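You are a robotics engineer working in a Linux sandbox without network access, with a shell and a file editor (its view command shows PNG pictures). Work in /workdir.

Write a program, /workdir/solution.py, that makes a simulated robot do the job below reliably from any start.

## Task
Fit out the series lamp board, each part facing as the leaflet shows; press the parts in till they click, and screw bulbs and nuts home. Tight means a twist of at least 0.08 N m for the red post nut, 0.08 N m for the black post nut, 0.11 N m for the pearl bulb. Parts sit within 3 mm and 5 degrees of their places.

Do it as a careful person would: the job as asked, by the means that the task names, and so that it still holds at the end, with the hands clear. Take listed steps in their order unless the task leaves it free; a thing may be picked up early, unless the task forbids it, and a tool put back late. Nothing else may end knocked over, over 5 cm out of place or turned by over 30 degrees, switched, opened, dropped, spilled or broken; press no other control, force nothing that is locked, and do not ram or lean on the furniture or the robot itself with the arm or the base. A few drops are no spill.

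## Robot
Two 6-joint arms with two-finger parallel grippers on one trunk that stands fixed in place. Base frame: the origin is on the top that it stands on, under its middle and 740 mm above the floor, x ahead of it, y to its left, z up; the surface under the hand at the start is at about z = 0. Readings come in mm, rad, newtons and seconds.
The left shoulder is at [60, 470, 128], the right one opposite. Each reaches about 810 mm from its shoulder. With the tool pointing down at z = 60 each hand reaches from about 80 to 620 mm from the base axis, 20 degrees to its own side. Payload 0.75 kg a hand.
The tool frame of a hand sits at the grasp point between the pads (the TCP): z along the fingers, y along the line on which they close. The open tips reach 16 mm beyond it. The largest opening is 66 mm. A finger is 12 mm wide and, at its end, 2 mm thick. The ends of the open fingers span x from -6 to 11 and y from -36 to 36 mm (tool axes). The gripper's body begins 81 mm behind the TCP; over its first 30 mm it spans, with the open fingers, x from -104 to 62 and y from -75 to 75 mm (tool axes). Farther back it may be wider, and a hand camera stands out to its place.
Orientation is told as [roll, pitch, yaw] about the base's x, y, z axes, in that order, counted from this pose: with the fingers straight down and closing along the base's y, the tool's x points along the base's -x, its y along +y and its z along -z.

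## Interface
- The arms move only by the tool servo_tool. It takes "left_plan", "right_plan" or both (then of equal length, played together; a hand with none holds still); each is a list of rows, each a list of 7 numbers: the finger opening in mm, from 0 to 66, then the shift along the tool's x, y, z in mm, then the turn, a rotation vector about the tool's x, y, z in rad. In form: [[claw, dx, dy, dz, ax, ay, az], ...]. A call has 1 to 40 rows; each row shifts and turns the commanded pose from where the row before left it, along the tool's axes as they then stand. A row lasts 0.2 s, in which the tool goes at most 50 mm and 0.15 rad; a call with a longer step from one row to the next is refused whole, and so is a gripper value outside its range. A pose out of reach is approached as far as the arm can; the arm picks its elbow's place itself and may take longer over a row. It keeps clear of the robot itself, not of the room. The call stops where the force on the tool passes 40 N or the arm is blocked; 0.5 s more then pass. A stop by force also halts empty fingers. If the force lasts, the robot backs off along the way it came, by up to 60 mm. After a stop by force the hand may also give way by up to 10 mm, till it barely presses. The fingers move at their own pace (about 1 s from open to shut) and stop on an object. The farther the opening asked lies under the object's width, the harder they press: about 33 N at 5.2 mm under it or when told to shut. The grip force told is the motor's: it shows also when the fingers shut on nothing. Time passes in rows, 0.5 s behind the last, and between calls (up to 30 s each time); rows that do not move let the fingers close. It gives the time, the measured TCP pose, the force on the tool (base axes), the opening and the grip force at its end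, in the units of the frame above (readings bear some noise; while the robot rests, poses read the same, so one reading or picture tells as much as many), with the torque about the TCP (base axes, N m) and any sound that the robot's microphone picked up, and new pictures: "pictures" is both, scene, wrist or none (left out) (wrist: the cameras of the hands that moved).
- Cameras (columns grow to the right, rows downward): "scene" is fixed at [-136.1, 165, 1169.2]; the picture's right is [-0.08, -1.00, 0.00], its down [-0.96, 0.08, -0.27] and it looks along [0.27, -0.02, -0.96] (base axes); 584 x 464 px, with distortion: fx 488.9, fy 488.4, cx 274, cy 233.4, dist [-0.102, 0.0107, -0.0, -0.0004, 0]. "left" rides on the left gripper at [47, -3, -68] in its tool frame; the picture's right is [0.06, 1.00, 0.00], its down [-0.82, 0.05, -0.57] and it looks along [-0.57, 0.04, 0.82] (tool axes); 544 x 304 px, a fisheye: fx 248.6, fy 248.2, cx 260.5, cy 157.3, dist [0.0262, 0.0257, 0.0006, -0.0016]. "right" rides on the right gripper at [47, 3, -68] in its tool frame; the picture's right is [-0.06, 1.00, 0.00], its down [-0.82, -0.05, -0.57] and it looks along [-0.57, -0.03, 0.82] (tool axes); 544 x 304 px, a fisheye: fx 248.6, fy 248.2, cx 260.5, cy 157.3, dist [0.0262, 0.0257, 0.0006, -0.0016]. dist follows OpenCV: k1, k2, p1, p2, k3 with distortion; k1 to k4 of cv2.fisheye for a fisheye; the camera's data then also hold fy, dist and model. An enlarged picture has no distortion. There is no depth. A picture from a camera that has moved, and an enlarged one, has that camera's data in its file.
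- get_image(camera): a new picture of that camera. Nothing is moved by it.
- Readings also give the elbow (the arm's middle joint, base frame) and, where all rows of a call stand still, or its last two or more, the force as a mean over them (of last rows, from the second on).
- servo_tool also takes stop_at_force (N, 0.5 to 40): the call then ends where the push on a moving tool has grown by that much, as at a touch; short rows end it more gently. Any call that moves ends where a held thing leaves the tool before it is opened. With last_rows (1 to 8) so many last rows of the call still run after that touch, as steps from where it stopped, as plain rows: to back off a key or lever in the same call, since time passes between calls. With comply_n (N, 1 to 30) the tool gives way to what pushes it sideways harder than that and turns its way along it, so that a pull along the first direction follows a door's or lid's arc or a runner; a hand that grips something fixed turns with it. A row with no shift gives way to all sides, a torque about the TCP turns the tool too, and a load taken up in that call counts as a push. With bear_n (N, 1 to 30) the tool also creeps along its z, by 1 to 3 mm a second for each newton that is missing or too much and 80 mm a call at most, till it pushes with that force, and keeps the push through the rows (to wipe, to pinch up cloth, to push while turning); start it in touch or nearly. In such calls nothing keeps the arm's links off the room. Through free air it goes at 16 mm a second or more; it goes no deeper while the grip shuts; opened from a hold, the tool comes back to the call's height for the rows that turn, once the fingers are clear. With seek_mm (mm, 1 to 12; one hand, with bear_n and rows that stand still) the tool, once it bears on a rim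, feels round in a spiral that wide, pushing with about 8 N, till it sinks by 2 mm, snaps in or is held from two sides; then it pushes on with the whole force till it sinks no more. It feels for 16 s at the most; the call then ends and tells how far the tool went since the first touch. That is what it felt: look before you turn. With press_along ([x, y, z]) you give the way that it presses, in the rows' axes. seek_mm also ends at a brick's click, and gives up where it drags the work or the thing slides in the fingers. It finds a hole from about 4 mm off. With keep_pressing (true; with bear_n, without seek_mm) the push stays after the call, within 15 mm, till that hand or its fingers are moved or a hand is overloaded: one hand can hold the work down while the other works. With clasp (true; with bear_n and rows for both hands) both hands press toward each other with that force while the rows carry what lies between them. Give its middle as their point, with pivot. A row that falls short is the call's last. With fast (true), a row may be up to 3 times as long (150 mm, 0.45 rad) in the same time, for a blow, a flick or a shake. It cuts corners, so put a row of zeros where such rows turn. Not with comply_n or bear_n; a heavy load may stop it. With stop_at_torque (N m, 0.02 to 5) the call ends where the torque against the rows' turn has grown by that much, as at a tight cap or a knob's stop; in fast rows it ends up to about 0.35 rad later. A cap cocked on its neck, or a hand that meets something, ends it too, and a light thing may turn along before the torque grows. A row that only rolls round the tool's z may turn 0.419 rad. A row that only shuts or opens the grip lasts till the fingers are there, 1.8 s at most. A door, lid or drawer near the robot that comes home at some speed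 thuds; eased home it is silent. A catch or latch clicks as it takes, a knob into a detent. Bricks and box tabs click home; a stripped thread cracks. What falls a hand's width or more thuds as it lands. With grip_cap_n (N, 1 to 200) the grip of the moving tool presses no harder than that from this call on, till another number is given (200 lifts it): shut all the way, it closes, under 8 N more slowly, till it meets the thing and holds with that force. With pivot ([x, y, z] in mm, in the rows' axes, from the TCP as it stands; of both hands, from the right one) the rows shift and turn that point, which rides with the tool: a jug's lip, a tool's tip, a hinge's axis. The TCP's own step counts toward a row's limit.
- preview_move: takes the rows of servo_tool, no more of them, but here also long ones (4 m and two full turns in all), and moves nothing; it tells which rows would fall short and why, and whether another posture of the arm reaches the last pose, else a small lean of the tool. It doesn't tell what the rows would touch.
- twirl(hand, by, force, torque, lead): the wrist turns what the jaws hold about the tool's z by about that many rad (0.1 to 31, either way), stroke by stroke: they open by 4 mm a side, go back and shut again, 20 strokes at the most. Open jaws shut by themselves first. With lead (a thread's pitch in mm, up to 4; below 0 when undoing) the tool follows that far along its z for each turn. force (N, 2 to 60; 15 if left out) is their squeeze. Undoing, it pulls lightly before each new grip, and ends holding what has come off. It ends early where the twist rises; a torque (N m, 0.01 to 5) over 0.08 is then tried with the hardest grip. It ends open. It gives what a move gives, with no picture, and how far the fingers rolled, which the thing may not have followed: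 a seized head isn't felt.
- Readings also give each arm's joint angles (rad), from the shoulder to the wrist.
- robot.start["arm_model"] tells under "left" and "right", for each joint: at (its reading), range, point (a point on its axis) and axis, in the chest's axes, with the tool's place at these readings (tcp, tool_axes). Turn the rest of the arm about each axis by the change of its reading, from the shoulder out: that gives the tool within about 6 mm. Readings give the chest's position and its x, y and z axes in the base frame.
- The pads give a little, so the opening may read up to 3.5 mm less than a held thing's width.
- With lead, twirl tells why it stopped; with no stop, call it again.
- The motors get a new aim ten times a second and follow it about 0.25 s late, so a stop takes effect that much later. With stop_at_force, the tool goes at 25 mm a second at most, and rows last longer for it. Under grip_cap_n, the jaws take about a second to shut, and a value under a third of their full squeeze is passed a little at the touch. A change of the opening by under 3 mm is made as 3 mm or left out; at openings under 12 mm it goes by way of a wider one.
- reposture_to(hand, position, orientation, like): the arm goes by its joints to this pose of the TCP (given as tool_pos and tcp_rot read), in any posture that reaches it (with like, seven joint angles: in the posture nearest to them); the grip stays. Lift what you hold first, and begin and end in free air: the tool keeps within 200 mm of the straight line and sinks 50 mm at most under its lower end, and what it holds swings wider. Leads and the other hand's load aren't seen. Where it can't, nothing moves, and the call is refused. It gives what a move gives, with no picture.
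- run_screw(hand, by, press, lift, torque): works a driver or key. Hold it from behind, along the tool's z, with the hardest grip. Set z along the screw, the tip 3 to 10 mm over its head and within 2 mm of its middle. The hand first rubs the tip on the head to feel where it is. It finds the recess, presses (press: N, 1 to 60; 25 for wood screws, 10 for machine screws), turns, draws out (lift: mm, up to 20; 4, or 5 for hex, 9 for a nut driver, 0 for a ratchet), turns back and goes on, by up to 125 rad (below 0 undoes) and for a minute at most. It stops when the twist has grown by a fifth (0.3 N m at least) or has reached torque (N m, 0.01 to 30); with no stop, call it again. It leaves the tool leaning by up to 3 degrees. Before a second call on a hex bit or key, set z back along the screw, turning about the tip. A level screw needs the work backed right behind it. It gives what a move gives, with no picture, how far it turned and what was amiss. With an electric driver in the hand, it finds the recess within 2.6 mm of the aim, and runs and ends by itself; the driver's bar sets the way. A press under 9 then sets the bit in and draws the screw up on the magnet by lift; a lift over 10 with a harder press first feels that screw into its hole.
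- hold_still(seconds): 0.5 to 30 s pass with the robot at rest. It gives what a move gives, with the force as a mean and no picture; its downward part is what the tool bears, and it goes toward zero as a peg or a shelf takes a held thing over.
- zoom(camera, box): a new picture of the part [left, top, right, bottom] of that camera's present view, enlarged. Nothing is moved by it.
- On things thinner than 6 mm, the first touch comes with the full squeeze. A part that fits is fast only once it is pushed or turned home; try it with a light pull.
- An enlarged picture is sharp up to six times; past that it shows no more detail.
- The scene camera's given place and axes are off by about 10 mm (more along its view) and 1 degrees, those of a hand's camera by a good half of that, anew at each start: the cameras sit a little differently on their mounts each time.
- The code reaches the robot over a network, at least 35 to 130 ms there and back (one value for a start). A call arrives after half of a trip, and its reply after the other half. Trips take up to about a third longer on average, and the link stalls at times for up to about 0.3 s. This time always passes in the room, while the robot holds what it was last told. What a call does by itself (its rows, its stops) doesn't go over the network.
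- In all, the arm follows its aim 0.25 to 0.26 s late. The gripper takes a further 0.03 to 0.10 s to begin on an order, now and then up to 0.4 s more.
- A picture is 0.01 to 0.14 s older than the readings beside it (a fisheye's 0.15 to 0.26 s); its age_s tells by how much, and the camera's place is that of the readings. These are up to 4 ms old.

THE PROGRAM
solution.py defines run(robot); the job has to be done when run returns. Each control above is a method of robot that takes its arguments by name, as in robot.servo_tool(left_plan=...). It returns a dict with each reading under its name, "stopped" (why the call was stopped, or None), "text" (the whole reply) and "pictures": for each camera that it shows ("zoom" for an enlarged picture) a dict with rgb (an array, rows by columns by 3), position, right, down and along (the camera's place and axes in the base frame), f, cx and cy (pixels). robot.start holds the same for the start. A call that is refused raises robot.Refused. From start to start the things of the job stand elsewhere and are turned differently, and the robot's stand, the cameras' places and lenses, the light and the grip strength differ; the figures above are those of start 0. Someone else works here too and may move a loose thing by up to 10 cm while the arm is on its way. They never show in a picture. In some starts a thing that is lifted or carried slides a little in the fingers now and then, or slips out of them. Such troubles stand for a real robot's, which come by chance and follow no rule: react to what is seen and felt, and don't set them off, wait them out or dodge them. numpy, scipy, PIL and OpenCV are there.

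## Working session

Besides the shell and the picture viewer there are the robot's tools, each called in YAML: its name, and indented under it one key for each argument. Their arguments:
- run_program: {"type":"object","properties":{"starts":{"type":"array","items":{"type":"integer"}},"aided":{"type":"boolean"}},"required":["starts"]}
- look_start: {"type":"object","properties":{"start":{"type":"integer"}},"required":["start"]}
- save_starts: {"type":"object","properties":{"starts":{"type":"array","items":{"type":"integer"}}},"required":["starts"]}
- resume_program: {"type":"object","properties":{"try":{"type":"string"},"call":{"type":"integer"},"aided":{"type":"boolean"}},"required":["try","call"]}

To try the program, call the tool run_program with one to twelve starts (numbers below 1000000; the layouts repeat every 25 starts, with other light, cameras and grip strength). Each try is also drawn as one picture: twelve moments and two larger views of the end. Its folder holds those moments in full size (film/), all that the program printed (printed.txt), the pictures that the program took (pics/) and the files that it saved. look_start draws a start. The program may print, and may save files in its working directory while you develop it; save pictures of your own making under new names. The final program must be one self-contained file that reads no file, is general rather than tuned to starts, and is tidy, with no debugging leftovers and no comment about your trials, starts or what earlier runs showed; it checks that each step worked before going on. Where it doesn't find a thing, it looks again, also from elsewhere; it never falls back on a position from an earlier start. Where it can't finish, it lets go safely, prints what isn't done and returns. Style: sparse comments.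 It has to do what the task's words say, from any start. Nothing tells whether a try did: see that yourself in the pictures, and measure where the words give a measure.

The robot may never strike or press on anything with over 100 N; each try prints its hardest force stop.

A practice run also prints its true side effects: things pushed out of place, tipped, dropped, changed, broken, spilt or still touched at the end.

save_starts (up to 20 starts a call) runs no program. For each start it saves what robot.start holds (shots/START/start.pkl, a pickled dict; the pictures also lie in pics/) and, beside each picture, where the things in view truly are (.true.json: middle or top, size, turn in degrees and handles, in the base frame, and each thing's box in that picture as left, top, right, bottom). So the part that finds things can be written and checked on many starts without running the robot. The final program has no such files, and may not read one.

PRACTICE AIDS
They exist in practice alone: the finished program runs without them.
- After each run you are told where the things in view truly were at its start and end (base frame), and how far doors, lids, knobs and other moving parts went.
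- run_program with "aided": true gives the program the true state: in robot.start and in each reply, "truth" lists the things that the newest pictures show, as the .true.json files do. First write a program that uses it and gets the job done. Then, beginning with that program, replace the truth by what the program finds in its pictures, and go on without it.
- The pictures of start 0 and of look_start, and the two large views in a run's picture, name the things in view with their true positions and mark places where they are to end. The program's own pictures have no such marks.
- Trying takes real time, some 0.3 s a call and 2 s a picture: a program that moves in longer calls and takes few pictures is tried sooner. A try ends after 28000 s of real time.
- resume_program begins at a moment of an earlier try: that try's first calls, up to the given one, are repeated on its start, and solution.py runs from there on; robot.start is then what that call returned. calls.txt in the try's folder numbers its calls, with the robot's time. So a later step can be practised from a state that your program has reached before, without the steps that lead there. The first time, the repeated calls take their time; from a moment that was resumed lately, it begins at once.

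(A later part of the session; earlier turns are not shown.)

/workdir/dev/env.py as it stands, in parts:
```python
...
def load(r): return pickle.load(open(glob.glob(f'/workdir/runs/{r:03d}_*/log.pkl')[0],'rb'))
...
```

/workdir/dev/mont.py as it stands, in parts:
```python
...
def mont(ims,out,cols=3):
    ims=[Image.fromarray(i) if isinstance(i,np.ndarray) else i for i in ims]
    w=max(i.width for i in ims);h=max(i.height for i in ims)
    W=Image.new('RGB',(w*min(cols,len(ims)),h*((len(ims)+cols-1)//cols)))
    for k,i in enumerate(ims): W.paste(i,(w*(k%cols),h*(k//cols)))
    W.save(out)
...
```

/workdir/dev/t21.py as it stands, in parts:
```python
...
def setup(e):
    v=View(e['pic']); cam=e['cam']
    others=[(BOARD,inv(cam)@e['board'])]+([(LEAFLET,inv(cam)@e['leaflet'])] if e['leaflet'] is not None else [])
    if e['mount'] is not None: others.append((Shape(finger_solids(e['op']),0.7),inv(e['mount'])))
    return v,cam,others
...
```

```bash
cd /workdir && cat src/l_work.py dev/e11.py dev/hooks.py mk.sh res.sh dev/env.py dev/held.py
```

```text
# ---------------------------------------------------------------- the job

class Load:
    """A part in a hand, with its pose H in the tool's axes."""

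    def __init__(self, arm, kind, grasp, H):
        self.arm, self.kind, self.grasp, self.H = arm, kind, grasp, H
        self.width, self.offers = arm.opening, 0

    @property
    def T(self):
        return self.arm.tool @ self.H

    @property
    def points(self):
        return apply(self.H, self.kind.shape.points[::8])

    @property
    def lost(self):
        return self.arm.opening < self.width - max(5.0, 0.2 * self.width)


class Fitter(Scout):
    """Picks the parts up and fits them to the board."""

    # ---- choosing

    def choose(self, kind, place):
        """The part to take next for a place, and the way to carry it."""
        room = self.room
        for turned in (0.0, 0.9):
            if not any(thing.kind is kind for thing in room.things):
                self.survey([kind], turned)
        left = sum((kind, spot) not in room.fitted for spot in kind.places)
        things = sorted((thing for thing in room.things if thing.kind is kind), key=lambda thing: -thing.quality)[:left]
        endings = room.endings(kind, place)
        offers = [(route.cost, thing, route) for thing in things for route in room.direct_routes(thing, endings)[:6]]
        if endings and min((offer[0] for offer in offers), default=np.inf) > endings[0].cost + 110:
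            for thing in things:
                relays = room.relay_routes(thing, endings)[:6]
                offers += [(route.cost + 60, thing, route) for route in relays]
                if relays:
                    break
        for _, thing, route in sorted(offers, key=lambda offer: offer[0]):
            T = thing.T @ route.grasp.T
            near_self = gap(apply(T, hand_points(route.grasp.opening)), room.own_blocks(), 32.0) < 32
            self.make_way(route.arm)
            if not near_self or route.arm.can_go(shift(z=90) @ T, T):
                dbg("  route", route.arm.name, "final" if route.final else route.goal[:2, 3], route.cost, "lean", route.grasp.lean,
                    "w", route.grasp.width, "d", route.grasp.depth, "at", thing.T[:2, 3], yaw_of(thing.T) * 57.3)
                return thing, route
        raise Setback("no way to bring it to its place" if things else "it is nowhere to be seen")

    # ---- picking up

    def recognise(self, arm, thing, margin, reach):
        """A new picture round a thing, and the thing in it if it is still about where it was."""
        view = arm.look(around(thing.middle, margin + thing.kind.size.max() / 2))
        others = self.fixed_shapes(arm)
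        seen = identify(view, arm.camera, levels(view, arm.camera), others, [(thing.kind, thing.T)], reach)
        n = keep("part", view, kind=thing.kind.name, cam=arm.camera, P=thing.T, T=seen and seen.fit.T, op=arm.opening,
                 mount=arm.calibration.mount(), board=self.room.board, leaflet=self.room.leaflet)
        dbg("    part", n, *((seen.quality, seen.fit.score, deg(untwist(inv(thing.T) @ seen.T))) if seen else ()))
        return view, seen if seen and seen.quality > 0.45 else None

    def pick(self, thing, route):
        room, arm, grasp, kind = self.room, route.arm, route.grasp, thing.kind
        over = kind.size[2] - apply(grasp.T, TIP)[2]
        length = np.ptp(apply(inv(grasp.T), kind.corners)[:, 0])
        arm.claw = grasp.opening
        lookout = shift(z=over + 40 + 0.3 * length) @ thing.T @ grasp.T
        self.travel(arm, lookout @ shift(x=max(0.0, length / 2 - 20)))
        view, seen = self.recognise(arm, thing, 40, 16)
        if seen is None:
            room.things.remove(thing)
            self.note_things(arm, view)
            if self.lacking([kind]):
                self.scan_by_hand(thing.T[:3, 3], height=400.0)
            raise Setback("it isn't where it was")
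        thing.T, thing.quality = levelled(seen.T, 0.0), 1.0
        self.note_things(arm, view)
        if room.rate(arm, thing.T @ grasp.T, grasp.opening, room.blocks(thing), room.own_blocks(), least=1.0) == np.inf:
            raise Setback("it needs another grasp")
        P = levelled(seen.T)
        arm.move(shift(z=over + 10) @ P @ grasp.T, rest=2)
        view = arm.look(apply(P, kind.corners * 1.15))
        spread = np.array([2, 2, 3, 0.005, 0.005, 0.04 if kind.period else 0.001])
        fit = find_pose(view, kind.shape, inv(arm.camera) @ P, spread, 0.04 * view.f[0], self.fixed_shapes(arm),
                        about=kind.middle)
        n = keep("near", view, kind=kind.name, cam=arm.camera, P=P, T=fit.T, op=arm.opening, mount=arm.calibration.mount())
        dbg("    near", n, fit.score, deg(untwist(inv(P) @ arm.camera @ fit.T)))
        if fit.score < 0.35:
            raise Setback("it has been moved")
        P = levelled(arm.camera @ fit.T)
        arm.move(P @ grasp.T, 12.0)
        miss = arm.settle(P @ grasp.T, 0.9, 1.2, 3)
        if norm(miss) > 5:
            raise Setback("the hand doesn't get down to it")
        H = inv(arm.tool) @ P
        arm.grip(0)
        dbg("    grip", arm.opening, grasp.width, arm.reply[arm.name + "_grasp_force"])
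        if not -6 < arm.opening - grasp.width < 2.5:
            arm.grip(66 if arm.opening > grasp.width else grasp.opening)
            raise Setback("the fingers didn't close on it squarely")
        H[1, 3] = 0.0
        room.things.remove(thing)
        self.load = Load(arm, kind, grasp, H)

    # ---- carrying

    def carry(self, goal):
        """Takes the load to a pose and sees how it lies in the fingers."""
        load = self.load
        self.travel(load.arm, goal @ inv(load.H))
        self.sight_load()

    def sight_load(self):
        load, arm, kind = self.load, self.load.arm, self.load.kind
        if load.lost:
            raise Setback("it has slipped out")
        view, mount = arm.look(apply(load.T, kind.corners * 1.15)), arm.calibration.mount()
        about = apply(inv(load.H), TIP - 5 * UP)
        spread = np.array([2.5, 2.5, 3, 0.04, 0.04, 0.04 if kind.period else 0.001])
        fit = find_pose(view, kind.shape, inv(mount) @ load.H, spread, 0.07 * view.f[0], self.fixed_shapes(arm), about=about)
        n = keep("held", view, kind=kind.name, cam=arm.camera, H=load.H, T=fit.T, op=arm.opening, mount=mount,
                 board=self.room.board, fitted=[(k.name, p) for k, p in self.room.fitted])
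        dbg("    held", n, fit.score, "in tool", deg(untwist(mount @ fit.T @ inv(load.H))), "H", (mount @ fit.T)[:3, 3])
        if fit.score < 0.3:
            raise Setback("it has slid in the fingers")
        load.H = mount @ fit.T

    def let_go(self):
        arm = self.load.arm
        if arm.aim is None:
            arm.relax()
        before = arm.tool
        arm.grip(self.load.width + 10)
        dbg("    let go", (arm.tool - before)[:3, 3])
        self.load = None
        arm.move(shift(z=30) @ arm.tool, 15.0)

    def put_down(self, goal):
        load, arm = self.load, self.load.arm
        self.carry(shift(z=25) @ goal)
        arm.move(shift(z=6) @ goal @ inv(load.H), 12.0)
        arm.bear(3)
        dbg("    down", load.T[:3, 3], tilt_of(load.T) * 57.3)
        self.room.things.append(Thing(load.kind, levelled(load.T, 0.0)))
        self.let_go()

    def put_aside(self):
        """Stands the load on the nearest free spot that suits the hand."""
        room, load, arm = self.room, self.load, self.load.arm
        blocks, own = room.blocks(), room.own_blocks()
        for spot in room.free_spots(Thing(load.kind, load.T), [arm])[:80]:
            goals = [flat(*spot, yaw_of(load.T) + yaw) for yaw in np.arange(12) * np.pi / 6]
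            goals = [Q for Q in goals if gap(apply(Q, load.kind.shape.points[::6]), blocks + own, 15.0) >= 15]
            costs = [room.rate(arm, Q @ inv(load.H), min(66, round(load.width) + 10), blocks, own, -9, 8) for Q in goals]
            if min(costs, default=np.inf) < 40:
                return self.put_down(goals[np.argmin(costs)])
        raise Setback("there is no room to put it down")

    # ---- fitting

    def local_board(self, arm):
        """The board's pose as this hand sees it from where it is."""
        room = self.room
        fit, about = self.sight_board(arm, 16, [4, 4, 4, 0.015, 0.015, 0.02])
        if fit.score < (0.5 if self.load.offers == 1 else 0.33):
            self.follow_board()
            raise Setback("the board isn't where it was")
        seen = arm.camera @ fit.T
        drift = untwist(inv(room.board @ pose(about)) @ seen @ pose(about))
        if norm(drift[:2]) > 2.5 or abs(drift[5]) > 0.012:
            room.board = room.board @ pose(about) @ flat(*drift[[0, 1, 5]]) @ pose(-about)
        return seen

    def offer(self, place):
        """Brings the load just over its place; gives the place's pose as the hand sees it."""
        load, arm, kind = self.load, self.load.arm, self.load.kind
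        load.offers += 1
        cost, goal = self.room.rate_place(arm, kind, place, inv(load.grasp.T), load.grasp.width)
        if cost == np.inf:
            raise Setback("this grasp doesn't suit its place any more")
        local = flat(*place, yaw_of(inv(self.room.board) @ goal))
        self.carry(self.room.board @ local @ shift(z=kind.entry + 18))
        site = self.local_board(arm) @ local
        T = site @ shift(z=kind.entry + kind.hover) @ inv(load.H)
        arm.move(T, 8.0)
        arm.settle(T, 0.5, 1.5, 5, load.H[:3, 3], min(0.018, 1.2 / kind.size[0]))
        dbg("    offered", deg(untwist(inv(site) @ load.T)))
        return site

    def height_at(self, site):
        dbg("      at", deg(untwist(inv(site) @ self.load.T)))
        return (inv(site) @ self.load.T)[2, 3]

    def back_off(self, site, why):
        load = self.load
        load.arm.move(shift(z=load.kind.entry + 18 - self.height_at(site)) @ load.arm.tool, 8.0)
        raise Setback(why)

    def sink(self, site, force):
        """Lets the load down into its place, feeling round where it stands on the rim."""
        arm, kind = self.load.arm, self.load.kind
        arm.clicked = False
        arm.bear(force)
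        if self.height_at(site) > kind.entry - 4 and not arm.clicked:
            arm.bear(2 * force, seek_mm=3)
            if self.height_at(site) > kind.entry - 3 and not arm.clicked:
                self.back_off(site, "it doesn't go in")

    def press(self, site):
        load, arm, kind = self.load, self.load.arm, self.load.kind
        self.sink(site, 8)
        if kind.round and not arm.clicked:
            arm.relax()
            self.sight_load()
            askew = yaw_of(inv(site) @ load.T)
            dbg("      askew", askew * 57.3)
            if abs(askew) > 0.02:
                arm.spin(askew, rest=1)
        for force in (24, 30):
            if not arm.clicked:
                arm.bear(force)
        self.height_at(site)
        if not arm.clicked:
            self.back_off(site, "it doesn't click")

    def screw(self, site):
        """Turns the load home in strokes, slowly toward the end of its thread."""
        load, arm, kind = self.load, self.load.arm, self.load.kind
        pitch, turns, tight = kind.thread
        self.sink(site, 5)
        arm.relax()
        bottom, T, trim = self.height_at(site), arm.tool, np.zeros(3)
        left, stalls = 2 * np.pi * turns, 0
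        while left > -4 * np.pi and stalls < 4:
            start, quick = arm.roll, left > 1.9
            angle = min(2.85 - start, left - 1.5 if quick else 3.0)
            halted = False
            if angle > 0.3:
                reply = arm.spin(angle, 0.41 if quick else 0.1, shift(*trim) @ T, pitch, stop_at_torque=1.25 * tight)
                halted = bool(reply["stopped"])
                rolled = arm.roll - start
                left, bottom = left - rolled, max(bottom - pitch * rolled / (2 * np.pi), kind.seat)
                T = shift(z=-pitch * rolled / (2 * np.pi)) @ T
                dbg("      turned", rolled, "left", left, (T - arm.tool)[:3, 3], arm.opening, said(reply))
                if load.lost:
                    raise Setback("it has slipped out")
            stalls += halted
            if halted and arm.roll < 2.7 and (left < 1.0 or stalls > 2) and self.snug(tight):
                return
            if halted or arm.roll > 2.5:
                T = site @ shift(z=bottom) @ load.grasp.T
                T[:3, :3] = T[:3, :3] @ turn((0, 0, rotvec(inv(T) @ arm.tool)[2]))
                arm.grip(load.grasp.width + 9)
                arm.spin(-2.85 - arm.roll, T=shift(*trim) @ T)
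                for _ in range(3):
                    miss = (T - arm.tool)[:3, 3]
                    trim += 0.6 * miss
                    dbg("      back", miss)
                    if norm(miss) < 3:
                        break
                    arm.spin(0.0, T=shift(*(trim + miss)) @ T, rest=2)
                arm.grip(0)
        raise Setback("it doesn't get tight")

    def snug(self, tight):
        """Gives the load a last bit of a turn; tells whether it resists as a tight one does."""
        arm, twists = self.load.arm, []
        while len(twists) < 5 and np.mean(twists[-2:] or [0]) < tight + 0.11 and max(twists or [0]) < 0.3:
            twists.append(arm.spin(0.04, rest=3)[arm.name + "_ft_torque"][2])
        dbg("      snug", twists)
        return np.mean(twists[-2:]) > tight + 0.04

    def fit_part(self, kind, place):
        for _ in range(8):
            try:
                if self.load and self.load.lost:
                    self.load = None
                if self.load and (self.load.offers >= 3 or self.load.kind is not kind):
                    self.put_aside()
                if self.load is None:
                    thing, route = self.choose(kind, place)
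                    self.pick(thing, route)
                    if not route.final:
                        self.put_down(route.goal)
                        continue
                arm, site = self.load.arm, self.offer(place)
                (self.screw if kind.thread else self.press)(site)
                self.let_go()
                self.room.add_fitted(kind, place)
                self.inspect(arm, kind, site)
                return True
            except (Setback, self.robot.Refused) as setback:
                dbg("  SETBACK", setback)
        return False

    def inspect(self, arm, kind, site):
        P = site @ shift(z=kind.seat)
        view = arm.look(apply(P, kind.corners * 1.6))
        T = inv(arm.camera) @ P
        fit = find_pose(view, kind.shape, T, np.array([3, 3, 4, 0.01, 0.01, 0.08 if kind.period else 0.001]),
                        0.06 * view.f[0], arm.in_the_way(), "wood", kind.middle)
        n = keep("after", view, kind=kind.name, cam=arm.camera, P=P, op=arm.opening, mount=arm.calibration.mount())
        dbg("    after", n, fit.score, deg(untwist(inv(T) @ fit.T)))

ONLY=None
BLOB=None
def run(robot):
    j=None
    try:
        if BLOB: j=revive(robot,BLOB)
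        else:
            j=Fitter(Counter(robot)); j.get_bearings(); checkpoint(j,'survey')
            j.survey(KINDS)
        for step in STEPS:
            for kind in step:
                for place in kind.places:
                    if ONLY and kind not in ONLY or (kind,place) in j.room.fitted: continue
                    checkpoint(j,f'{kind.name} {place}')
                    if not j.fit_part(kind,place): print('failed',kind.name)
        j.make_way(None)
    finally: dump(j and j.robot)

import pickle as _pk, time as _tm, io as _io, base64 as _b64, zlib as _zl
LOG=[]; _OUT=[]; TRACK=[]; _T0=_tm.time(); CHECK={}
def dbg(*a):
    if isinstance(a[0],str) and a[0].strip()=='crossing' and a[3]>=16: return
    with np.printoptions(suppress=True,precision=2,linewidth=200): _OUT.append(' '.join(f'{v:.2f}' if isinstance(v,float) else str(v) for v in a))
def dbg_heard(r):
    if r.get('heard'): dbg('      HEARD',r['heard'],r['clock'])
def deg(v): return np.asarray(v)*[1,1,1,57.3,57.3,57.3]
def said(r): return ' | '.join(l for l in r['text'].split('\n') if not l.startswith(('left_','right_','chest','truth')) and 'joints allow' not in l)[:220]
def track(a,start,way,heading,rest,n):
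    TRACK.append(dict(side=a.name,start=start,prev=way[-2] if len(way)>1 else start,goal=way[-1],aim=a.chain.inverse(a.aim),q=a.q,heading=heading,rest=rest,n=n,miss=(a.tool-a.calibration.tool(way[-1]))[:3,3],claw=a.claw))
_vi=View.__init__
def _vi2(self,pic): _vi(self,pic); self.pic=pic
View.__init__=_vi2
def keep(tag,view,**kw): LOG.append(dict(tag=tag,pic=view.pic,**kw)); return len(LOG)-1
class Counter:
    def __init__(s,r,n=0): s._r=r; s.n=n; s.start=r.start; s.Refused=r.Refused; s.clock=0; s.wait=0
    def __getattr__(s,k):
        f=getattr(s._r,k)
        def g(**kw):
            s.n+=1; t=_tm.time()
            try: r=f(**kw)
            finally: s.wait+=_tm.time()-t
            s.clock=r.get('clock',s.clock); return r
        return g
def state_of(j):
    def lens(v): return {k:(np.zeros(x.shape,np.uint8) if k=='rgb' else x) for k,x in v.pic.items()}
    arms=[dict(side=a.name,lens=lens(a.lens),x=a.calibration.x,mount=a.calibration.told_mount,reply={k:v for k,v in a.reply.items() if k not in('pictures','truth')},
        **{k:getattr(a,k) for k in ('claw','aim','heading','bias','moved','q','read','opening')}) for a in j.arms]
    r=j.room
    return dict(arms=arms,scene=lens(j.scene.lens),camera=j.scene.camera,board=r.board,leaflet=r.leaflet,things=[(t.kind.name,t.T,t.quality) for t in r.things],
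        fitted=[(k.name,p) for k,p in r.fitted],working=j.working and j.working.name,n=j.robot.n)
def checkpoint(j,tag):
    if j.load is None: CHECK[j.robot.n]=_zl.compress(_pk.dumps(state_of(j)))
    dbg('==',tag,'call',j.robot.n,'clock',j.robot.clock)
def revive(robot,blob):
    d=_pk.loads(_zl.decompress(_b64.b64decode(blob))); NK={k.name:k for k in KINDS}; robot=Counter(robot,d['n'])
    j=Fitter.__new__(Fitter); j.robot=robot; j.load=None; j.arms=[]
    j.scene=Eye.__new__(Eye); j.scene.robot,j.scene.name,j.scene.lens,j.scene.camera=robot,'scene',View(d['scene']),d['camera']
    for e in d['arms']:
        a=Arm.__new__(Arm); a.robot,a.name,a.lens=robot,e['side'],View(e['lens']); a.chain=Chain(a.name); a.calibration=Calibration(a.chain,e['mount']); a.calibration.x=e['x']
        a.knows_fingers,a.clicked=True,False
        for k in ('claw','aim','heading','bias','moved','q','read','opening','reply'): setattr(a,k,e[k])
        j.arms.append(a)
    r=j.room=Room(j.arms); r.board,r.leaflet=d['board'],d['leaflet']; r.things=[Thing(NK[k],T,q) for k,T,q in d['things']]
    for k,p in d['fitted']: r.add_fitted(NK[k],p)
    j.working=next((a for a in j.arms if a.name==d['working']),None)
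    return j
def dump(robot=None):
    _pk.dump(LOG,open('log.pkl','wb')); _pk.dump(TRACK,open('track.pkl','wb')); _pk.dump(CHECK,open('check.pkl','wb')); open('dbg.txt','w').write('\n'.join(_OUT)+'\n')
    print('real',round(_tm.time()-_T0),'in calls',robot and round(robot.wait))
#!/bin/bash
cat src/[a-y]_*.py dev/hooks.py "$@" > solution.py; python3 -m py_compile solution.py && wc -l solution.py
#!/bin/bash
# ./res.sh RUNDIR CALL [ONLY-list]  -> solution.py resuming from that checkpoint
python3 - "$@" <<'PY'
import sys,pickle,base64
s=open('dev/e11.py').read()
s=s.replace('BLOB=None','BLOB='+repr(base64.b64encode(pickle.load(open(f'runs/{sys.argv[1]}/check.pkl','rb'))[int(sys.argv[2])]).decode()))
if len(sys.argv)>3: s=s.replace('ONLY=None','ONLY='+sys.argv[3])
open('/tmp/e.py','w').write(s)
PY
./mk.sh /tmp/e.py
import glob,pickle,sys,json,time
from scipy.optimize import least_squares
for f in sorted(glob.glob('/workdir/src/[a-y]_*.py')): exec(compile(open(f).read(),f,'exec'))
exec(open('/workdir/dev/dims.py').read()); exec(open('/workdir/dev/mont.py').read().split("if __name__")[0])
np.set_printoptions(suppress=True,linewidth=160,precision=2)
def load(r): return pickle.load(open(glob.glob(f'/workdir/runs/{r:03d}_*/log.pkl')[0],'rb'))
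def dbg(*a): pass
def keep(*a,**k): return 0
def deg(v): return np.asarray(v)*[1,1,1,57.3,57.3,57.3]
exec(open('/workdir/dev/truth.py').read())
BOARD=Shape(board_solids(),2.0)
KD=dict(zip(('switch','pilot','socket','cover','voltmeter','ammeter','knob','fuse','red nut','black nut','bulb','rack'),KINDS)); SHAPES={k:v.shape for k,v in KD.items()}; KN={v:k for k,v in KD.items()}
def runs(r,s=None): return sorted(glob.glob(f'/workdir/runs/{r:03d}_start*'))
def loadpic(f):
    d=json.load(open(f[:-4]+'.json')); d['rgb']=np.array(Image.open(f).convert('RGB')); return d
def dbg_heard(r): pass
exec(open('/workdir/dev/env.py').read())
NK={k.name:k for k in KINDS}
def setup_held(e):
    v=View(e['pic']); k=NK[e['kind']]; S=board_solids()
    for n,p in e['fitted']: S+=[s.moved(flat(*p,0,NK[n].seat)) for s in NK[n].shape.solids]
    o=[(Shape(S,2.0),inv(e['cam'])@e['board']),(Shape(finger_solids(e['op']),0.7),inv(e['mount']))]
    return v,k,o
if __name__=='__main__' and len(sys.argv)>2:
    L=load(int(sys.argv[1])); ims=[]
    for i in eval(sys.argv[2]):
        e=L[i]; v,k,o=setup_held(e)
        ims.append(cv2.resize(draw(v,k.shape,e['T'],o,s=1),(500,500)))
    mont(ims,'pics/m.png',4)
```

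```bash
cd /workdir && head -c 14000 runs/020_start1/dbg.txt | cut -c1-170
```

```text
fingers 0.86 [ 4.78  2.38 -5.91 -0.28  0.22  0.46]
fingers 0.84 [-3.09 -0.59  3.06  0.31  0.14 -0.21]
board by scene 0.82
finer 0.79 [ 0.32  0.24 -0.48  1.    0.22 -0.  ]
leaflet 1.00 [535.  25.   0.]
    first 0.72 [ 7.55 -9.01 -3.59 -0.09  1.37 -2.31]
    board 2 0.77 1170 [-1.85 -0.5  -0.97 -0.14 -0.14  0.27]
    board 3 0.73 1392 [-1.43  1.21  0.72 -0.21  0.    0.11]
    board 4 0.74 1182 [ 0.28 -0.88  0.07  0.65 -0.03 -0.06]
    board 5 0.66 1432 [ 0.92  0.32  0.26 -0.26 -0.   -0.1 ]
    first 0.73 [ 19.61 -14.91  -2.93  -2.21  -0.07  -2.39]
    board 7 0.80 1081 [ 2.29  1.57 -0.18 -0.95 -0.04  0.08]
    board 8 0.76 1241 [ 0.08 -2.24  1.09 -0.19  0.21 -0.04]
    board 9 0.76 963 [-1.73 -1.29 -0.05 -0.37 -0.51 -0.09]
    board 10 0.70 1421 [-0.62  0.81 -1.72  0.06  0.06  0.04]
== survey call 27 clock 77.30
    seen scene ammeter 0.87 [ 250.39 -254.49    0.  ] -111.50
    seen scene bulb 0.85 [ 257.87 -440.77    0.  ] 165.55
    seen scene black nut 0.82 [ 230.78 -377.9     0.  ] 140.49
    seen scene red nut 0.78 [  54.06 -295.93    0.  ] 122.32
    seen scene bulb 0.96 [132.48 -28.65   0.  ] 168.33
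    seen scene knob 0.79 [106.83 -96.69   0.  ] -142.06
    seen scene three-pin module 0.79 [132.6  244.06   0.  ] -60.06
    seen scene pilot lamp module 0.80 [ 87.07 347.35   0.  ] 94.41
    seen scene switch module 0.82 [188.47 371.72   0.  ] -111.47
    seen scene switch module 0.82 [281.18 310.28   0.  ] 89.68
    seen scene fuse carrier 0.55 [ 87.58 644.97   0.  ] 97.28
    seen scene bulb 0.81 [ 325.97 -205.47    0.  ] 167.35
    seen scene bulb 0.81 [ 481.63 -241.36    0.  ] 124.34
    seen scene rack 0.70 [ 400.79 -276.19    0.  ] 90.09
    seen scene cover plate 0.78 [524.86 306.05   0.  ] 7.68
    seen scene fuse carrier 0.76 [360.5  337.44   0.  ] 67.93
    seen scene fuse carrier 0.77 [481.12 140.41   0.  ] 147.36
    seen scene switch module 0.47 [554.93 226.02   0.  ] -85.00
    seen scene switch module 0.82 [304.37 402.15   0.  ] -88.81
  lacking ['voltmeter'] 67
  lacking ['voltmeter'] 40
  lacking ['voltmeter'] 22
  lacking ['voltmeter'] 12
  lacking ['voltmeter'] 6
  lacking ['voltmeter'] 3
      HALT clock: 135.8 | left hand out of reach, approached as far as the arm can: row 17 (row 17: joint 5 at its end (1 is at the shoulder); short by 9.0 mm and 0.052 r
  lacking ['voltmeter'] 2
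  lacking ['voltmeter'] 1
  lacking ['voltmeter'] 0
== switch module (-135, -62) call 57 clock 151.10
  route left final 2.41 lean 0 w 22 d 4.00 at [304.37 402.15] -88.81
    part 27 0.74 0.74 [0.05 1.12 0.62 0.11 0.26 0.02]
    near 29 0.66 [ 0.27  0.43 -0.62 -0.13  0.12 -0.02]
      settled 0 [0.46 0.23 0.39]
    grip 20.80 22 32.40
    held 30 0.67 in tool [-0.12  0.29 -0.57  0.   -0.22  0.47] H [ 1.3   0.3  29.54]
    board 31 0.75 694 [ 0.02  0.25 -0.09 -0.02  0.06 -0.06]
      settled 4 [ 0.12 -0.13 -0.6 ]
    offered [-0.13 -0.12 51.6  -0.15  0.25  0.03]
      bear 8 [-1.5, 0.0, 9.5] clock: 179.2
      at [-0.14  0.6  43.85  0.45 -0.8   0.04]
      HEARD snap 181.50
      bear 24 [-4.7, 6.7, 23.9] clock: 181.5 | heard: snap
      at [ 0.46  1.18 37.28  1.   -1.28  0.04]
    let go [-0.1 -0.2  0.2]
    after 32 0.71 [ 0.46  0.75  1.5  -0.03 -0.05  0.23]
== switch module (-107, -62) call 78 clock 185.50
  route left final 7.01 lean 0 w 40 d 4.00 at [281.18 310.28] 89.68
    part 33 0.74 0.74 [ 0.13 -0.73  0.71 -0.23 -0.1  -0.23]
    near 35 0.73 [ 0.12  0.14 -0.06 -0.15 -0.    0.01]
      settled 1 [-0.45  0.59  0.58]
    grip 38.80 40 33.10
    held 36 0.58 in tool [0.92 0.39 0.47 0.28 0.98 0.02] H [ 2.86  0.24 30.36]
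    board 37 0.73 886 [ 0.22 -0.09  0.03  0.21  0.11 -0.05]
      settled 0 [-0.39 -0.19  0.63]
    offered [-0.19  0.38 50.37 -0.31  0.23 -0.06]
      bear 8 [1.8, 0.3, 11.8] clock: 206.8
      at [-0.11  0.98 42.29  0.13 -0.19 -0.06]
      HEARD snap 209.10
      bear 24 [-1.7, 2.3, 27.2] clock: 209.1 | heard: snap
      at [ 0.88  1.64 36.92  0.46 -0.67 -0.06]
    let go [1.81 0.61 0.11]
    after 38 0.66 [ 0.72  0.56  0.69 -0.09 -0.48  0.03]
== switch module (-79, -62) call 95 clock 213.30
      preview every row is in reach
  route left final 34.27 lean 0.40 w 40 d 4.00 at [188.47 371.72] -111.47
    part 39 0.69 0.69 [ 0.02  1.62  0.57  0.24 -0.25 -0.04]
    near 41 0.61 [ 0.23 -0.2   0.15  0.03  0.18  0.02]
      settled 3 [ 0.26 -0.01 -0.17]
    grip 38.80 40 32.20
    held 42 0.60 in tool [-0.08  0.57  0.53  0.2   0.21 -0.05] H [-5.8   0.47 31.27]
    board 43 0.71 936 [-0.19 -0.08  0.43  0.2   0.18 -0.07]
      settled 1 [0.2  0.31 0.72]
    offered [ 0.31 -0.21 50.28 -0.06  0.06 -0.16]
      bear 8 [3.1, -4.6, 10.5] clock: 238.5
      at [ 0.32  0.98 42.35  0.54 -0.55 -0.15]
      HEARD snap 240.70
      bear 24 [0.1, -0.1, 27.2] clock: 240.7 | heard: snap
      at [ 1.2   1.4  36.82  0.98 -1.31 -0.23]
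    let go [0. 0. 0.]
    after 44 0.67 [ 0.48  0.17  1.04  0.   -0.   -0.23]
== pilot lamp module (-51, -62) call 116 clock 244.90
      preview every row is in reach
  route left final 13.44 lean 0.20 w 40 d 4.00 at [ 87.07 347.35] 94.41
    part 45 0.76 0.76 [-0.77 -1.32  0.16 -0.3   0.22  0.15]
    near 47 0.65 [-0.36  0.03 -0.02 -0.19  0.01 -0.07]
      settled 1 [-0.32 -0.36  0.66]
    grip 38.80 40 33.50
    held 48 0.55 in tool [-0.23  0.29 -0.22 -0.09  0.69 -0.08] H [-1.95  0.34 30.11]
    board 49 0.69 1012 [ 0.18 -0.03  0.42  0.17  0.17  0.03]
      settled 0 [0.17 0.36 0.01]
    offered [-0.36  0.17 50.99  0.36 -0.12  0.17]
      bear 8 [0.9, -3.2, 11.4] clock: 269.6
      at [-0.04 -0.68 42.48  0.21  0.29  0.14]
      HEARD snap 271.90
      bear 24 [-0.1, -1.5, 26.8] clock: 271.9 | heard: snap
      at [-0.7  -1.13 36.69 -0.11  0.88 -0.05]
    let go [ 0.   0.1 -0. ]
    after 50 0.67 [-0.74 -0.02  0.75 -0.09  0.26  0.  ]
== three-pin module (-12, -62) call 134 clock 276.10
  route left final 1.76 lean 0 w 40 d 4.00 at [132.6  244.06] -60.06
    part 51 0.77 0.77 [ 0.92  1.09  0.79  0.24 -0.41  0.09]
    near 53 0.70 [ 0.18 -0.04 -0.    0.1  -0.09 -0.03]
      settled 0 [ 0.53 -0.61 -0.39]
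    grip 38.80 40 32.80
    held 54 0.71 in tool [-1.89  0.3   6.83  0.08  6.88  0.17] H [ 3.05  0.26 37.34]
    board 55 0.71 906 [ 0.37 -0.12  0.49  0.09  0.02  0.01]
      settled 5 [-0.77  0.22 -1.97]
    offered [ 0.21  0.78 52.97 -0.09  0.14 -0.13]
      bear 8 [-1.6, 1.5, 11.0] clock: 301.8
      at [ 4.38  1.72 47.77  0.27 -0.85  0.08]
      bear 16 [1.5, -2.2, 1.2] clock: 307.4 | the left tool went since the first touch: [-1.1, 3.3, -6.1] | stopped in row 8 (left hand): it sank and bears again, or is h
      at [ 1.21  0.94 41.61  0.65 -1.15  0.13]
      bear 24 [-5.0, 8.0, 26.4] clock: 309.7
      bear 30 [-6.1, 11.2, 35.7] clock: 311.9
      at [ 5.78  1.85 36.51  1.75 -3.55  0.25]
      at [ 5.78  1.85 36.51  1.75 -3.55  0.25]
  SETBACK it doesn't click
    held 56 0.45 in tool [  4.04   0.16  -5.03  -1.19 -10.12  -0.71] H [ 0.49  1.2  32.26]
    board 57 0.70 934 [ 0.76 -0.34  0.62 -0.04  0.08  0.01]
      settled 3 [0.05 0.36 0.16]
    offered [ 0.36 -0.05 50.84 -0.11  0.05 -0.17]
      bear 8 [1.1, -1.6, 9.0] clock: 323.8
      at [ 2.43  1.32 44.97  0.37 -0.55 -0.15]
      bear 16 [7.3, -13.1, 13.8] clock: 340.6 | the left tool went since the first touch: [0.6, -2.0, -1.9]
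      at [ 4.65  2.12 43.11  0.83 -1.33  1.89]
      bear 24 [5.5, -3.4, 27.9] clock: 342.9
      bear 30 [3.6, -1.3, 34.4] clock: 345.1
      at [ 3.37  2.22 41.46  1.36 -2.44  2.04]
      at [ 3.37  2.22 41.46  1.36 -2.44  2.04]
  SETBACK it doesn't click
    held 58 0.67 in tool [  4.71  -0.28  -2.39   0.95 -13.26   1.1 ] H [-2.22  0.33 29.13]
    board 59 0.72 933 [ 0.63  0.13  0.28  0.12  0.02 -0.  ]
      settled 1 [ 0.04  0.17 -0.27]
    offered [ 0.17 -0.04 51.27  0.14  0.17 -0.32]
      bear 8 [2.2, -5.5, 10.4] clock: 354.7
      at [ 2.12  1.11 48.63  0.38 -0.7  -0.57]
      HEARD snap 363.50
      bear 16 [2.9, -0.8, 0.1] clock: 363.5 | the left tool went since the first touch: [-0.4, 2.6, -10.5] | heard: snap | stopped in row 8 (left hand): it sank and bears
      at [ 0.18  1.32 38.09  1.21 -1.88 -0.14]
      at [ 0.18  1.32 38.09  1.21 -1.88 -0.14]
    let go [2.2  0.7  1.01]
    after 60 0.73 [-0.1   0.15  0.97  0.14 -0.08  0.01]
== cover plate (-68, -62) call 179 clock 367.60
  route left final 15.18 lean -0.20 w 58 d 3 at [524.86 306.05] 7.68
    part 61 0.70 0.70 [ 3.47  0.36 -0.32 -0.1   0.14 -0.  ]
    near 63 0.54 [ 0.13 -0.48  0.02 -0.08  0.16  0.03]
      settled 2 [-0.22 -0.19  0.85]
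    grip 57.10 58 32.60
    held 64 0.47 in tool [ 0.19  0.34  0.19 -0.04  0.09  0.24] H [ 3.55  0.36 18.62]
    board 65 0.64 819 [ 0.71 -0.41  0.8  -0.08  0.11 -0.03]
      settled 5 [-0.37  0.96 -0.77]
    offered [ 0.96  0.38 67.77  0.38 -0.11  0.1 ]
      bear 8 [-0.4, 1.9, 12.0] clock: 395.8
      at [ 4.98  3.69 60.82  1.55 -1.65  0.35]
      HEARD snap 405.10
      bear 16 [2.1, -2.0, 5.4] clock: 405.1 | the left tool went since the first touch: [-2.0, 5.5, -13.7] | heard: snap | stopped in row 8 (left hand): it sank and bears
      at [ 0.05  1.06 47.31 -0.18 -3.77 -0.17]
      at [ 0.05  1.06 47.31 -0.18 -3.77 -0.17]
    let go [ 0.3  -0.4  -0.09]
    after 66 0.36 [ 0.95  0.17 -0.41  0.11 -0.03 -0.08]
== voltmeter (68, 63) call 202 clock 408.70
    seen scene fuse carrier 0.54 [ 86.84 645.     0.  ] 97.33
    seen scene switch module 0.47 [554.91 226.01   0.  ] -85.03
  lacking ['voltmeter'] 67
  lacking ['voltmeter'] 42
  lacking ['voltmeter'] 23
  lacking ['voltmeter'] 13
  lacking ['voltmeter'] 6
  lacking ['voltmeter'] 3
      HALT clock: 455.2 | left hand out of reach, approached as far as the arm can: row 17 (row 17: joint 5 at its end (1 is at the shoulder); short by 9.0 mm and 0.052 r
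  lacking ['voltmeter'] 2
  lacking ['voltmeter'] 1
  lacking ['voltmeter'] 0
    seen scene fuse carrier 0.54 [ 83.25 645.01   0.  ] 96.83
    seen scene switch module 0.47 [554.88 226.     0.  ] -84.98
  lacking ['voltmeter'] 68
  lacking ['voltmeter'] 40
    seen right black nut 0.65 [ 222.78 -416.12    0.  ] 63.60
  lacking ['voltmeter'] 17
  lacking ['voltmeter'] 7
  lacking ['voltmeter'] 4
  lacking ['voltmeter'] 3
  lacking ['voltmeter'] 2
  lacking ['voltmeter'] 1
  lacking ['voltmeter'] 0
  SETBACK it is nowhere to be seen
    seen scene fuse carrier 0.55 [ 82.32 645.02   0.  ] 96.87
    seen scene switch module 0.47 [554.89 226.01   0.  ] -85.01
  lacking ['voltmeter'] 67
  lacking ['voltmeter'] 42
  lacking ['voltmeter'] 23
  lacking ['voltmeter'] 13
  lacking ['voltmeter'] 6
  lacking ['voltmeter'] 3
  lacking ['voltmeter'] 2
  lacking ['voltmeter'] 1
  lacking ['voltmeter'] 0
    seen scene fuse carrier 0.55 [ 82.36 645.06   0.  ] 97.14
    seen scene switch module 0.47 [554.94 226.01   0.  ] -84.98
  lacking ['voltmeter'] 67
  lacking ['voltmeter'] 39
    seen right black nut 0.68 [ 219.34 -422.63    0.  ] 62.03
  lacking ['voltmeter'] 17
  lacking ['voltmeter'] 7
  lacking ['voltmeter'] 4
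  lacking ['voltmeter'] 3
  lacking ['voltmeter'] 2
  lacking ['voltmeter'] 1
  lacking ['voltmeter'] 0
  SETBACK it is nowhere to be seen
    seen scene fuse carrier 0.55 [ 81.66 645.01   0.  ] 97.28
    seen scene switch module 0.47 [554.94 226.02   0.  ] -84.98
  lacking ['voltmeter'] 67
  lacking ['voltmeter'] 42
  lacking ['voltmeter'] 23
  lacking ['voltmeter'] 13
  lacking ['voltmeter'] 6
  lacking ['voltmeter'] 3
  lacking ['voltmeter'] 2
  lacking ['voltmeter'] 1
  lacking ['voltmeter'] 0
    seen scene fuse carrier 0.55 [ 82.39 644.99   0.  ] 96.99
    seen scene switch module 0.47 [554.97 226.02   0.  ] -84.95
  lacking ['voltmeter'] 69
  lacking ['voltmeter'] 41
  lacking ['voltmeter'] 18
  lacking ['voltmeter'] 8
  lacking ['voltmeter'] 5
    seen right black nut 0.74 [503.87   1.18   0.  ] 175.94
  lacking ['voltmeter'] 3
  lacking ['voltmeter'] 2
  lacking ['voltmeter'] 1
  lacking ['voltmeter'] 0
  SETBACK it is nowhere to be seen
    seen scene fuse carrier 0.55 [ 81.23 645.     0.  ] 96.99
    seen scene switch module 0.47 [554.93 226.02   0.  ] -85.03
  lacking ['voltmeter'] 68
  lacking ['voltmeter'] 41
  lacking ['voltmeter'] 22
  lacking ['voltmeter'] 12
  lacking ['voltmeter'] 6
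  lacking ['voltmeter'] 3
  lacking ['voltmeter'] 2
  lacking ['voltmeter'] 1
  lacking ['voltmeter'] 0
    seen scene fuse carrier 0.55 [ 82.11 645.05   0.  ] 96.94
    seen scene switch module 0.47 [554.92 226.     0.  ] -84.93
  lacking ['voltmeter'] 68
  lacking ['voltmeter'] 40
  lacking ['voltmeter'] 17
  lacking ['voltmeter'] 7
  lacking ['voltmeter'] 4
  lacking ['voltmeter'] 3
  lacking ['voltmeter'] 2
  lacking ['voltmeter'] 1
  lacking ['voltmeter'] 0
  SETBACK it is nowhere to be seen
    seen scene fuse carrier 0.54 [ 80.7  644.99   0.  ] 96.85
    seen scene switch module 0.47 [554.9  226.01   0.  ] -85.03
  lacking ['voltmeter'] 68
  lacking ['voltmeter'] 41
  lacking ['voltmeter'] 22
  lacking ['voltmeter'] 12
  lacking ['voltmeter'] 6
  lacking ['voltmeter'] 3
  lacking ['voltmeter'] 2
  lacking ['voltmeter'] 1
  lacking ['voltmeter'] 0
    seen scene fuse carrier 0.55 [ 82.13 645.04   0.  ] 97.16
    seen scene switch module 0.47 [554.96 226.01   0.  ] -84.94
  lacking ['voltmeter'] 70
  lacking ['voltmeter'] 41
    seen right black nut 0.68 [ 220.22 -423.01    0.  ] 61.60
  lacking ['voltmeter'] 18
  lacking ['voltmeter'] 8
  lacking ['voltmeter'] 5
  lacking ['voltmeter'] 3
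  lacking ['voltmeter'] 2
  lacking ['voltmeter'] 1
  lacking ['voltmeter'] 0
  SETBACK it is nowhere to be seen
    seen scene fuse carrier 0.54 [ 81.93 645.     0.  ] 97.13
    seen scene switch module 0.48 [554.97 226.02   0.  ] -84.99
  lacking ['voltmeter'] 67
  lacking ['voltmeter'] 40
  lacking ['voltmeter'] 22
  lacking ['voltmeter'] 12
  lacking ['voltmeter'] 6
  lacking ['voltmeter'] 3
  lacking ['voltmet
```

View /workdir/start0/pics/000_scene.png

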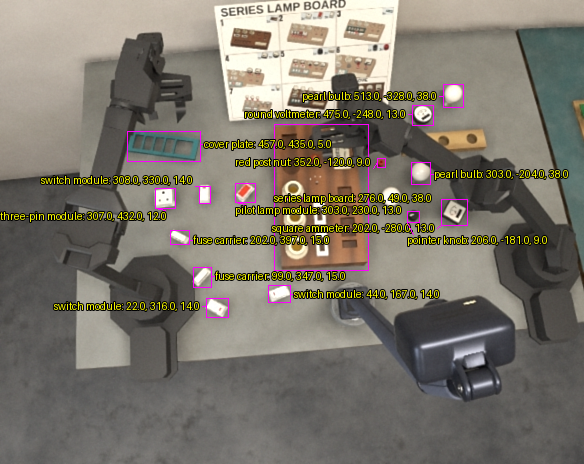

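```bash
cd /workdir && cat dev/t23.py dev/t21.py dev/truth.py dev/mont.py; ls runs shots | head -70; python3 - <<'E'
exec(open('/workdir/dev/env.py').read())
L=load(20)
for i,e in enumerate(L[:30]): print(i,e['tag'],e.get('eye'),e['pic']['rgb'].shape,round(e['pic']['f']))
E
```

```text
exec(open('/workdir/dev/t21.py').read().split("if __name__")[0])
r=int(sys.argv[1])
for s in map(int,sys.argv[2:]):
    L=pickle.load(open(f'runs/{r:03d}_start{s}/log.pkl','rb')); B,TL=truth(s); ims=[]
    for i,e in enumerate(L):
        if e['tag']!='scan': continue
        v,cam,others=setup(e); t0=time.time(); F=find_things(v,cam,others); dt=time.time()-t0
        W=e['board']@inv(B); TT=[(k,W@P) for k,P in TL]; o=[]; im=v.rgb.copy()
        for t in F:
            m=[(k,P) for k,P in TT if norm((P-t.T)[:2,3])<20 and KD[k] is t.kind]
            if m:
                k,P=m[0]; TT=[x for x in TT if x[1] is not P]; ey=np.degrees(wrap(yaw_of(t.T)-yaw_of(P),t.kind.period)) if t.kind.period else 0
                o.append(f"{k} {t.quality:.2f}"+(f" !{(t.T-P)[:3,3].round()} {ey:.0f}" if norm((t.T-P)[:3,3])>8 or abs(ey)>8 else ''))
            else: o.append(f"{'??' if t.kind in (BULB,RACK) else 'FALSE '}{KN[t.kind]} {t.quality:.2f} {t.T[:3,3].round()}")
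            draw(v,t.kind.shape,inv(cam)@t.T,img=im)
        cov=covered(v,others)
        for k,P in TT:
            uv=v.project(apply(inv(cam)@P,KD[k].corners))
            if v.inside(uv).all() and not cov[int(uv[:,1].mean()),int(uv[:,0].mean())]: o.append('MISS '+k); cv2.circle(im,tuple(uv.mean(0).astype(int)),25,(0,255,255),1)
        print(s,i,e['eye'][0],f'{dt:.1f}s',', '.join(o)); cv2.putText(im,f"{i}",(5,20),0,0.7,(255,255,0),2); ims.append(im)
    pickle.dump(ims,open(f'/tmp/ims{s}.pkl','wb'))
exec(open('/workdir/dev/env.py').read())
def setup(e):
    v=View(e['pic']); cam=e['cam']
    others=[(BOARD,inv(cam)@e['board'])]+([(LEAFLET,inv(cam)@e['leaflet'])] if e['leaflet'] is not None else [])
    if e['mount'] is not None: others.append((Shape(finger_solids(e['op']),0.7),inv(e['mount'])))
    return v,cam,others
if __name__=='__main__':
    s=int(sys.argv[2]); L=pickle.load(open(f'runs/{int(sys.argv[1]):03d}_start{s}/log.pkl','rb'))
    S=[(i,e) for i,e in enumerate(L) if e['tag']=='scan']
    ims=[]
    for i,e in S:
        v,cam,others=setup(e); im=v.rgb.copy(); cv2.putText(im,f"{i} {e['eye']}",(5,20),0,0.7,(255,255,0),2); ims.append(cv2.resize(im,None,fx=480/max(im.shape),fy=480/max(im.shape),interpolation=cv2.INTER_AREA))
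    print([e['pic']['rgb'].shape for i,e in S])
    mont(ims[:8],'pics/m.png',4); mont(ims[8:],'pics/m2.png',4)
NAMES={'switch module':'switch','pilot lamp module':'pilot','three-pin module':'socket','cover plate':'cover','round voltmeter':'voltmeter','square ammeter':'ammeter','fuse carrier':'fuse','pointer knob':'knob','red post nut':'red nut','black post nut':'black nut','pearl bulb':'bulb','series lamp board':'board'}
def truth(s):
    T=json.load(open(f'/workdir/shots/{s}/pics/000_scene.true.json'))['things']
    L=[(NAMES[t['name']],flat(t['centre'][0],t['centre'][1],np.radians(t['yaw']))) for t in T]
    return [p for k,p in L if k=='board'][0],[(k,p) for k,p in L if k!='board']
import sys,pickle,numpy as np
from PIL import Image
def mont(ims,out,cols=3):
    ims=[Image.fromarray(i) if isinstance(i,np.ndarray) else i for i in ims]
    w=max(i.width for i in ims);h=max(i.height for i in ims)
    W=Image.new('RGB',(w*min(cols,len(ims)),h*((len(ims)+cols-1)//cols)))
    for k,i in enumerate(ims): W.paste(i,(w*(k%cols),h*(k//cols)))
    W.save(out)
if __name__=='__main__':
    L=pickle.load(open(sys.argv[1],'rb'))
    idx=eval(sys.argv[2])
    mont([L[i]['pic']['rgb'] for i in idx],'/workdir/pics/m.png',int(sys.argv[3]) if len(sys.argv)>3 else 3)
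runs:
002_start1
003_start0
004_start0
005_start0
006_start3
007_start3
008_start3
009_start3
009_start4
010_start3
011_start3
012_start3
013_start0
013_start17
014_start3
015_start3
016_start3
017_start3
018_start3
019_start3
020_start1

shots:
0
1
10
11
12
13
14
15
16
17
18
19
2
3
4
5
6
7
8
9
0 scene None (464, 584, 3) 591
1 first None (304, 544, 3) 249
2 board None (304, 544, 3) 249
3 board None (304, 544, 3) 249
4 board None (304, 544, 3) 249
5 board None (304, 544, 3) 249
6 first None (304, 544, 3) 249
7 board None (304, 544, 3) 249
8 board None (304, 544, 3) 249
9 board None (304, 544, 3) 249
10 board None (304, 544, 3) 249
11 scan scene (462, 584, 3) 1689
12 scan scene (462, 584, 3) 1660
13 scan scene (462, 584, 3) 1626
14 scan scene (462, 584, 3) 1586
15 scan scene (462, 584, 3) 1760
16 scan scene (462, 584, 3) 1724
17 scan scene (462, 584, 3) 1691
18 scan scene (462, 584, 3) 1736
19 scan right (544, 544, 3) 463
20 scan right (544, 544, 3) 484
21 scan left (544, 544, 3) 465
22 scan right (544, 544, 3) 457
23 scan left (544, 544, 3) 451
24 scan left (544, 544, 3) 447
25 scan right (544, 544, 3) 466
26 scan right (544, 544, 3) 463
27 part None (544, 544, 3) 544
28 scan left (544, 544, 3) 544
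29 near None (544, 544, 3) 866
```

```bash
cd /workdir && cat > /tmp/a.py <<'E'
exec(open('/workdir/dev/t21.py').read().split("if __name__")[0])
L=load(20); ims=[]
for i in (12,13,16,17):
    v,cam,o=setup(L[i]); ims.append(v.rgb)
mont(ims,'pics/m.png',2)
E
python3 /tmp/a.py
```

```text
(no output)
```

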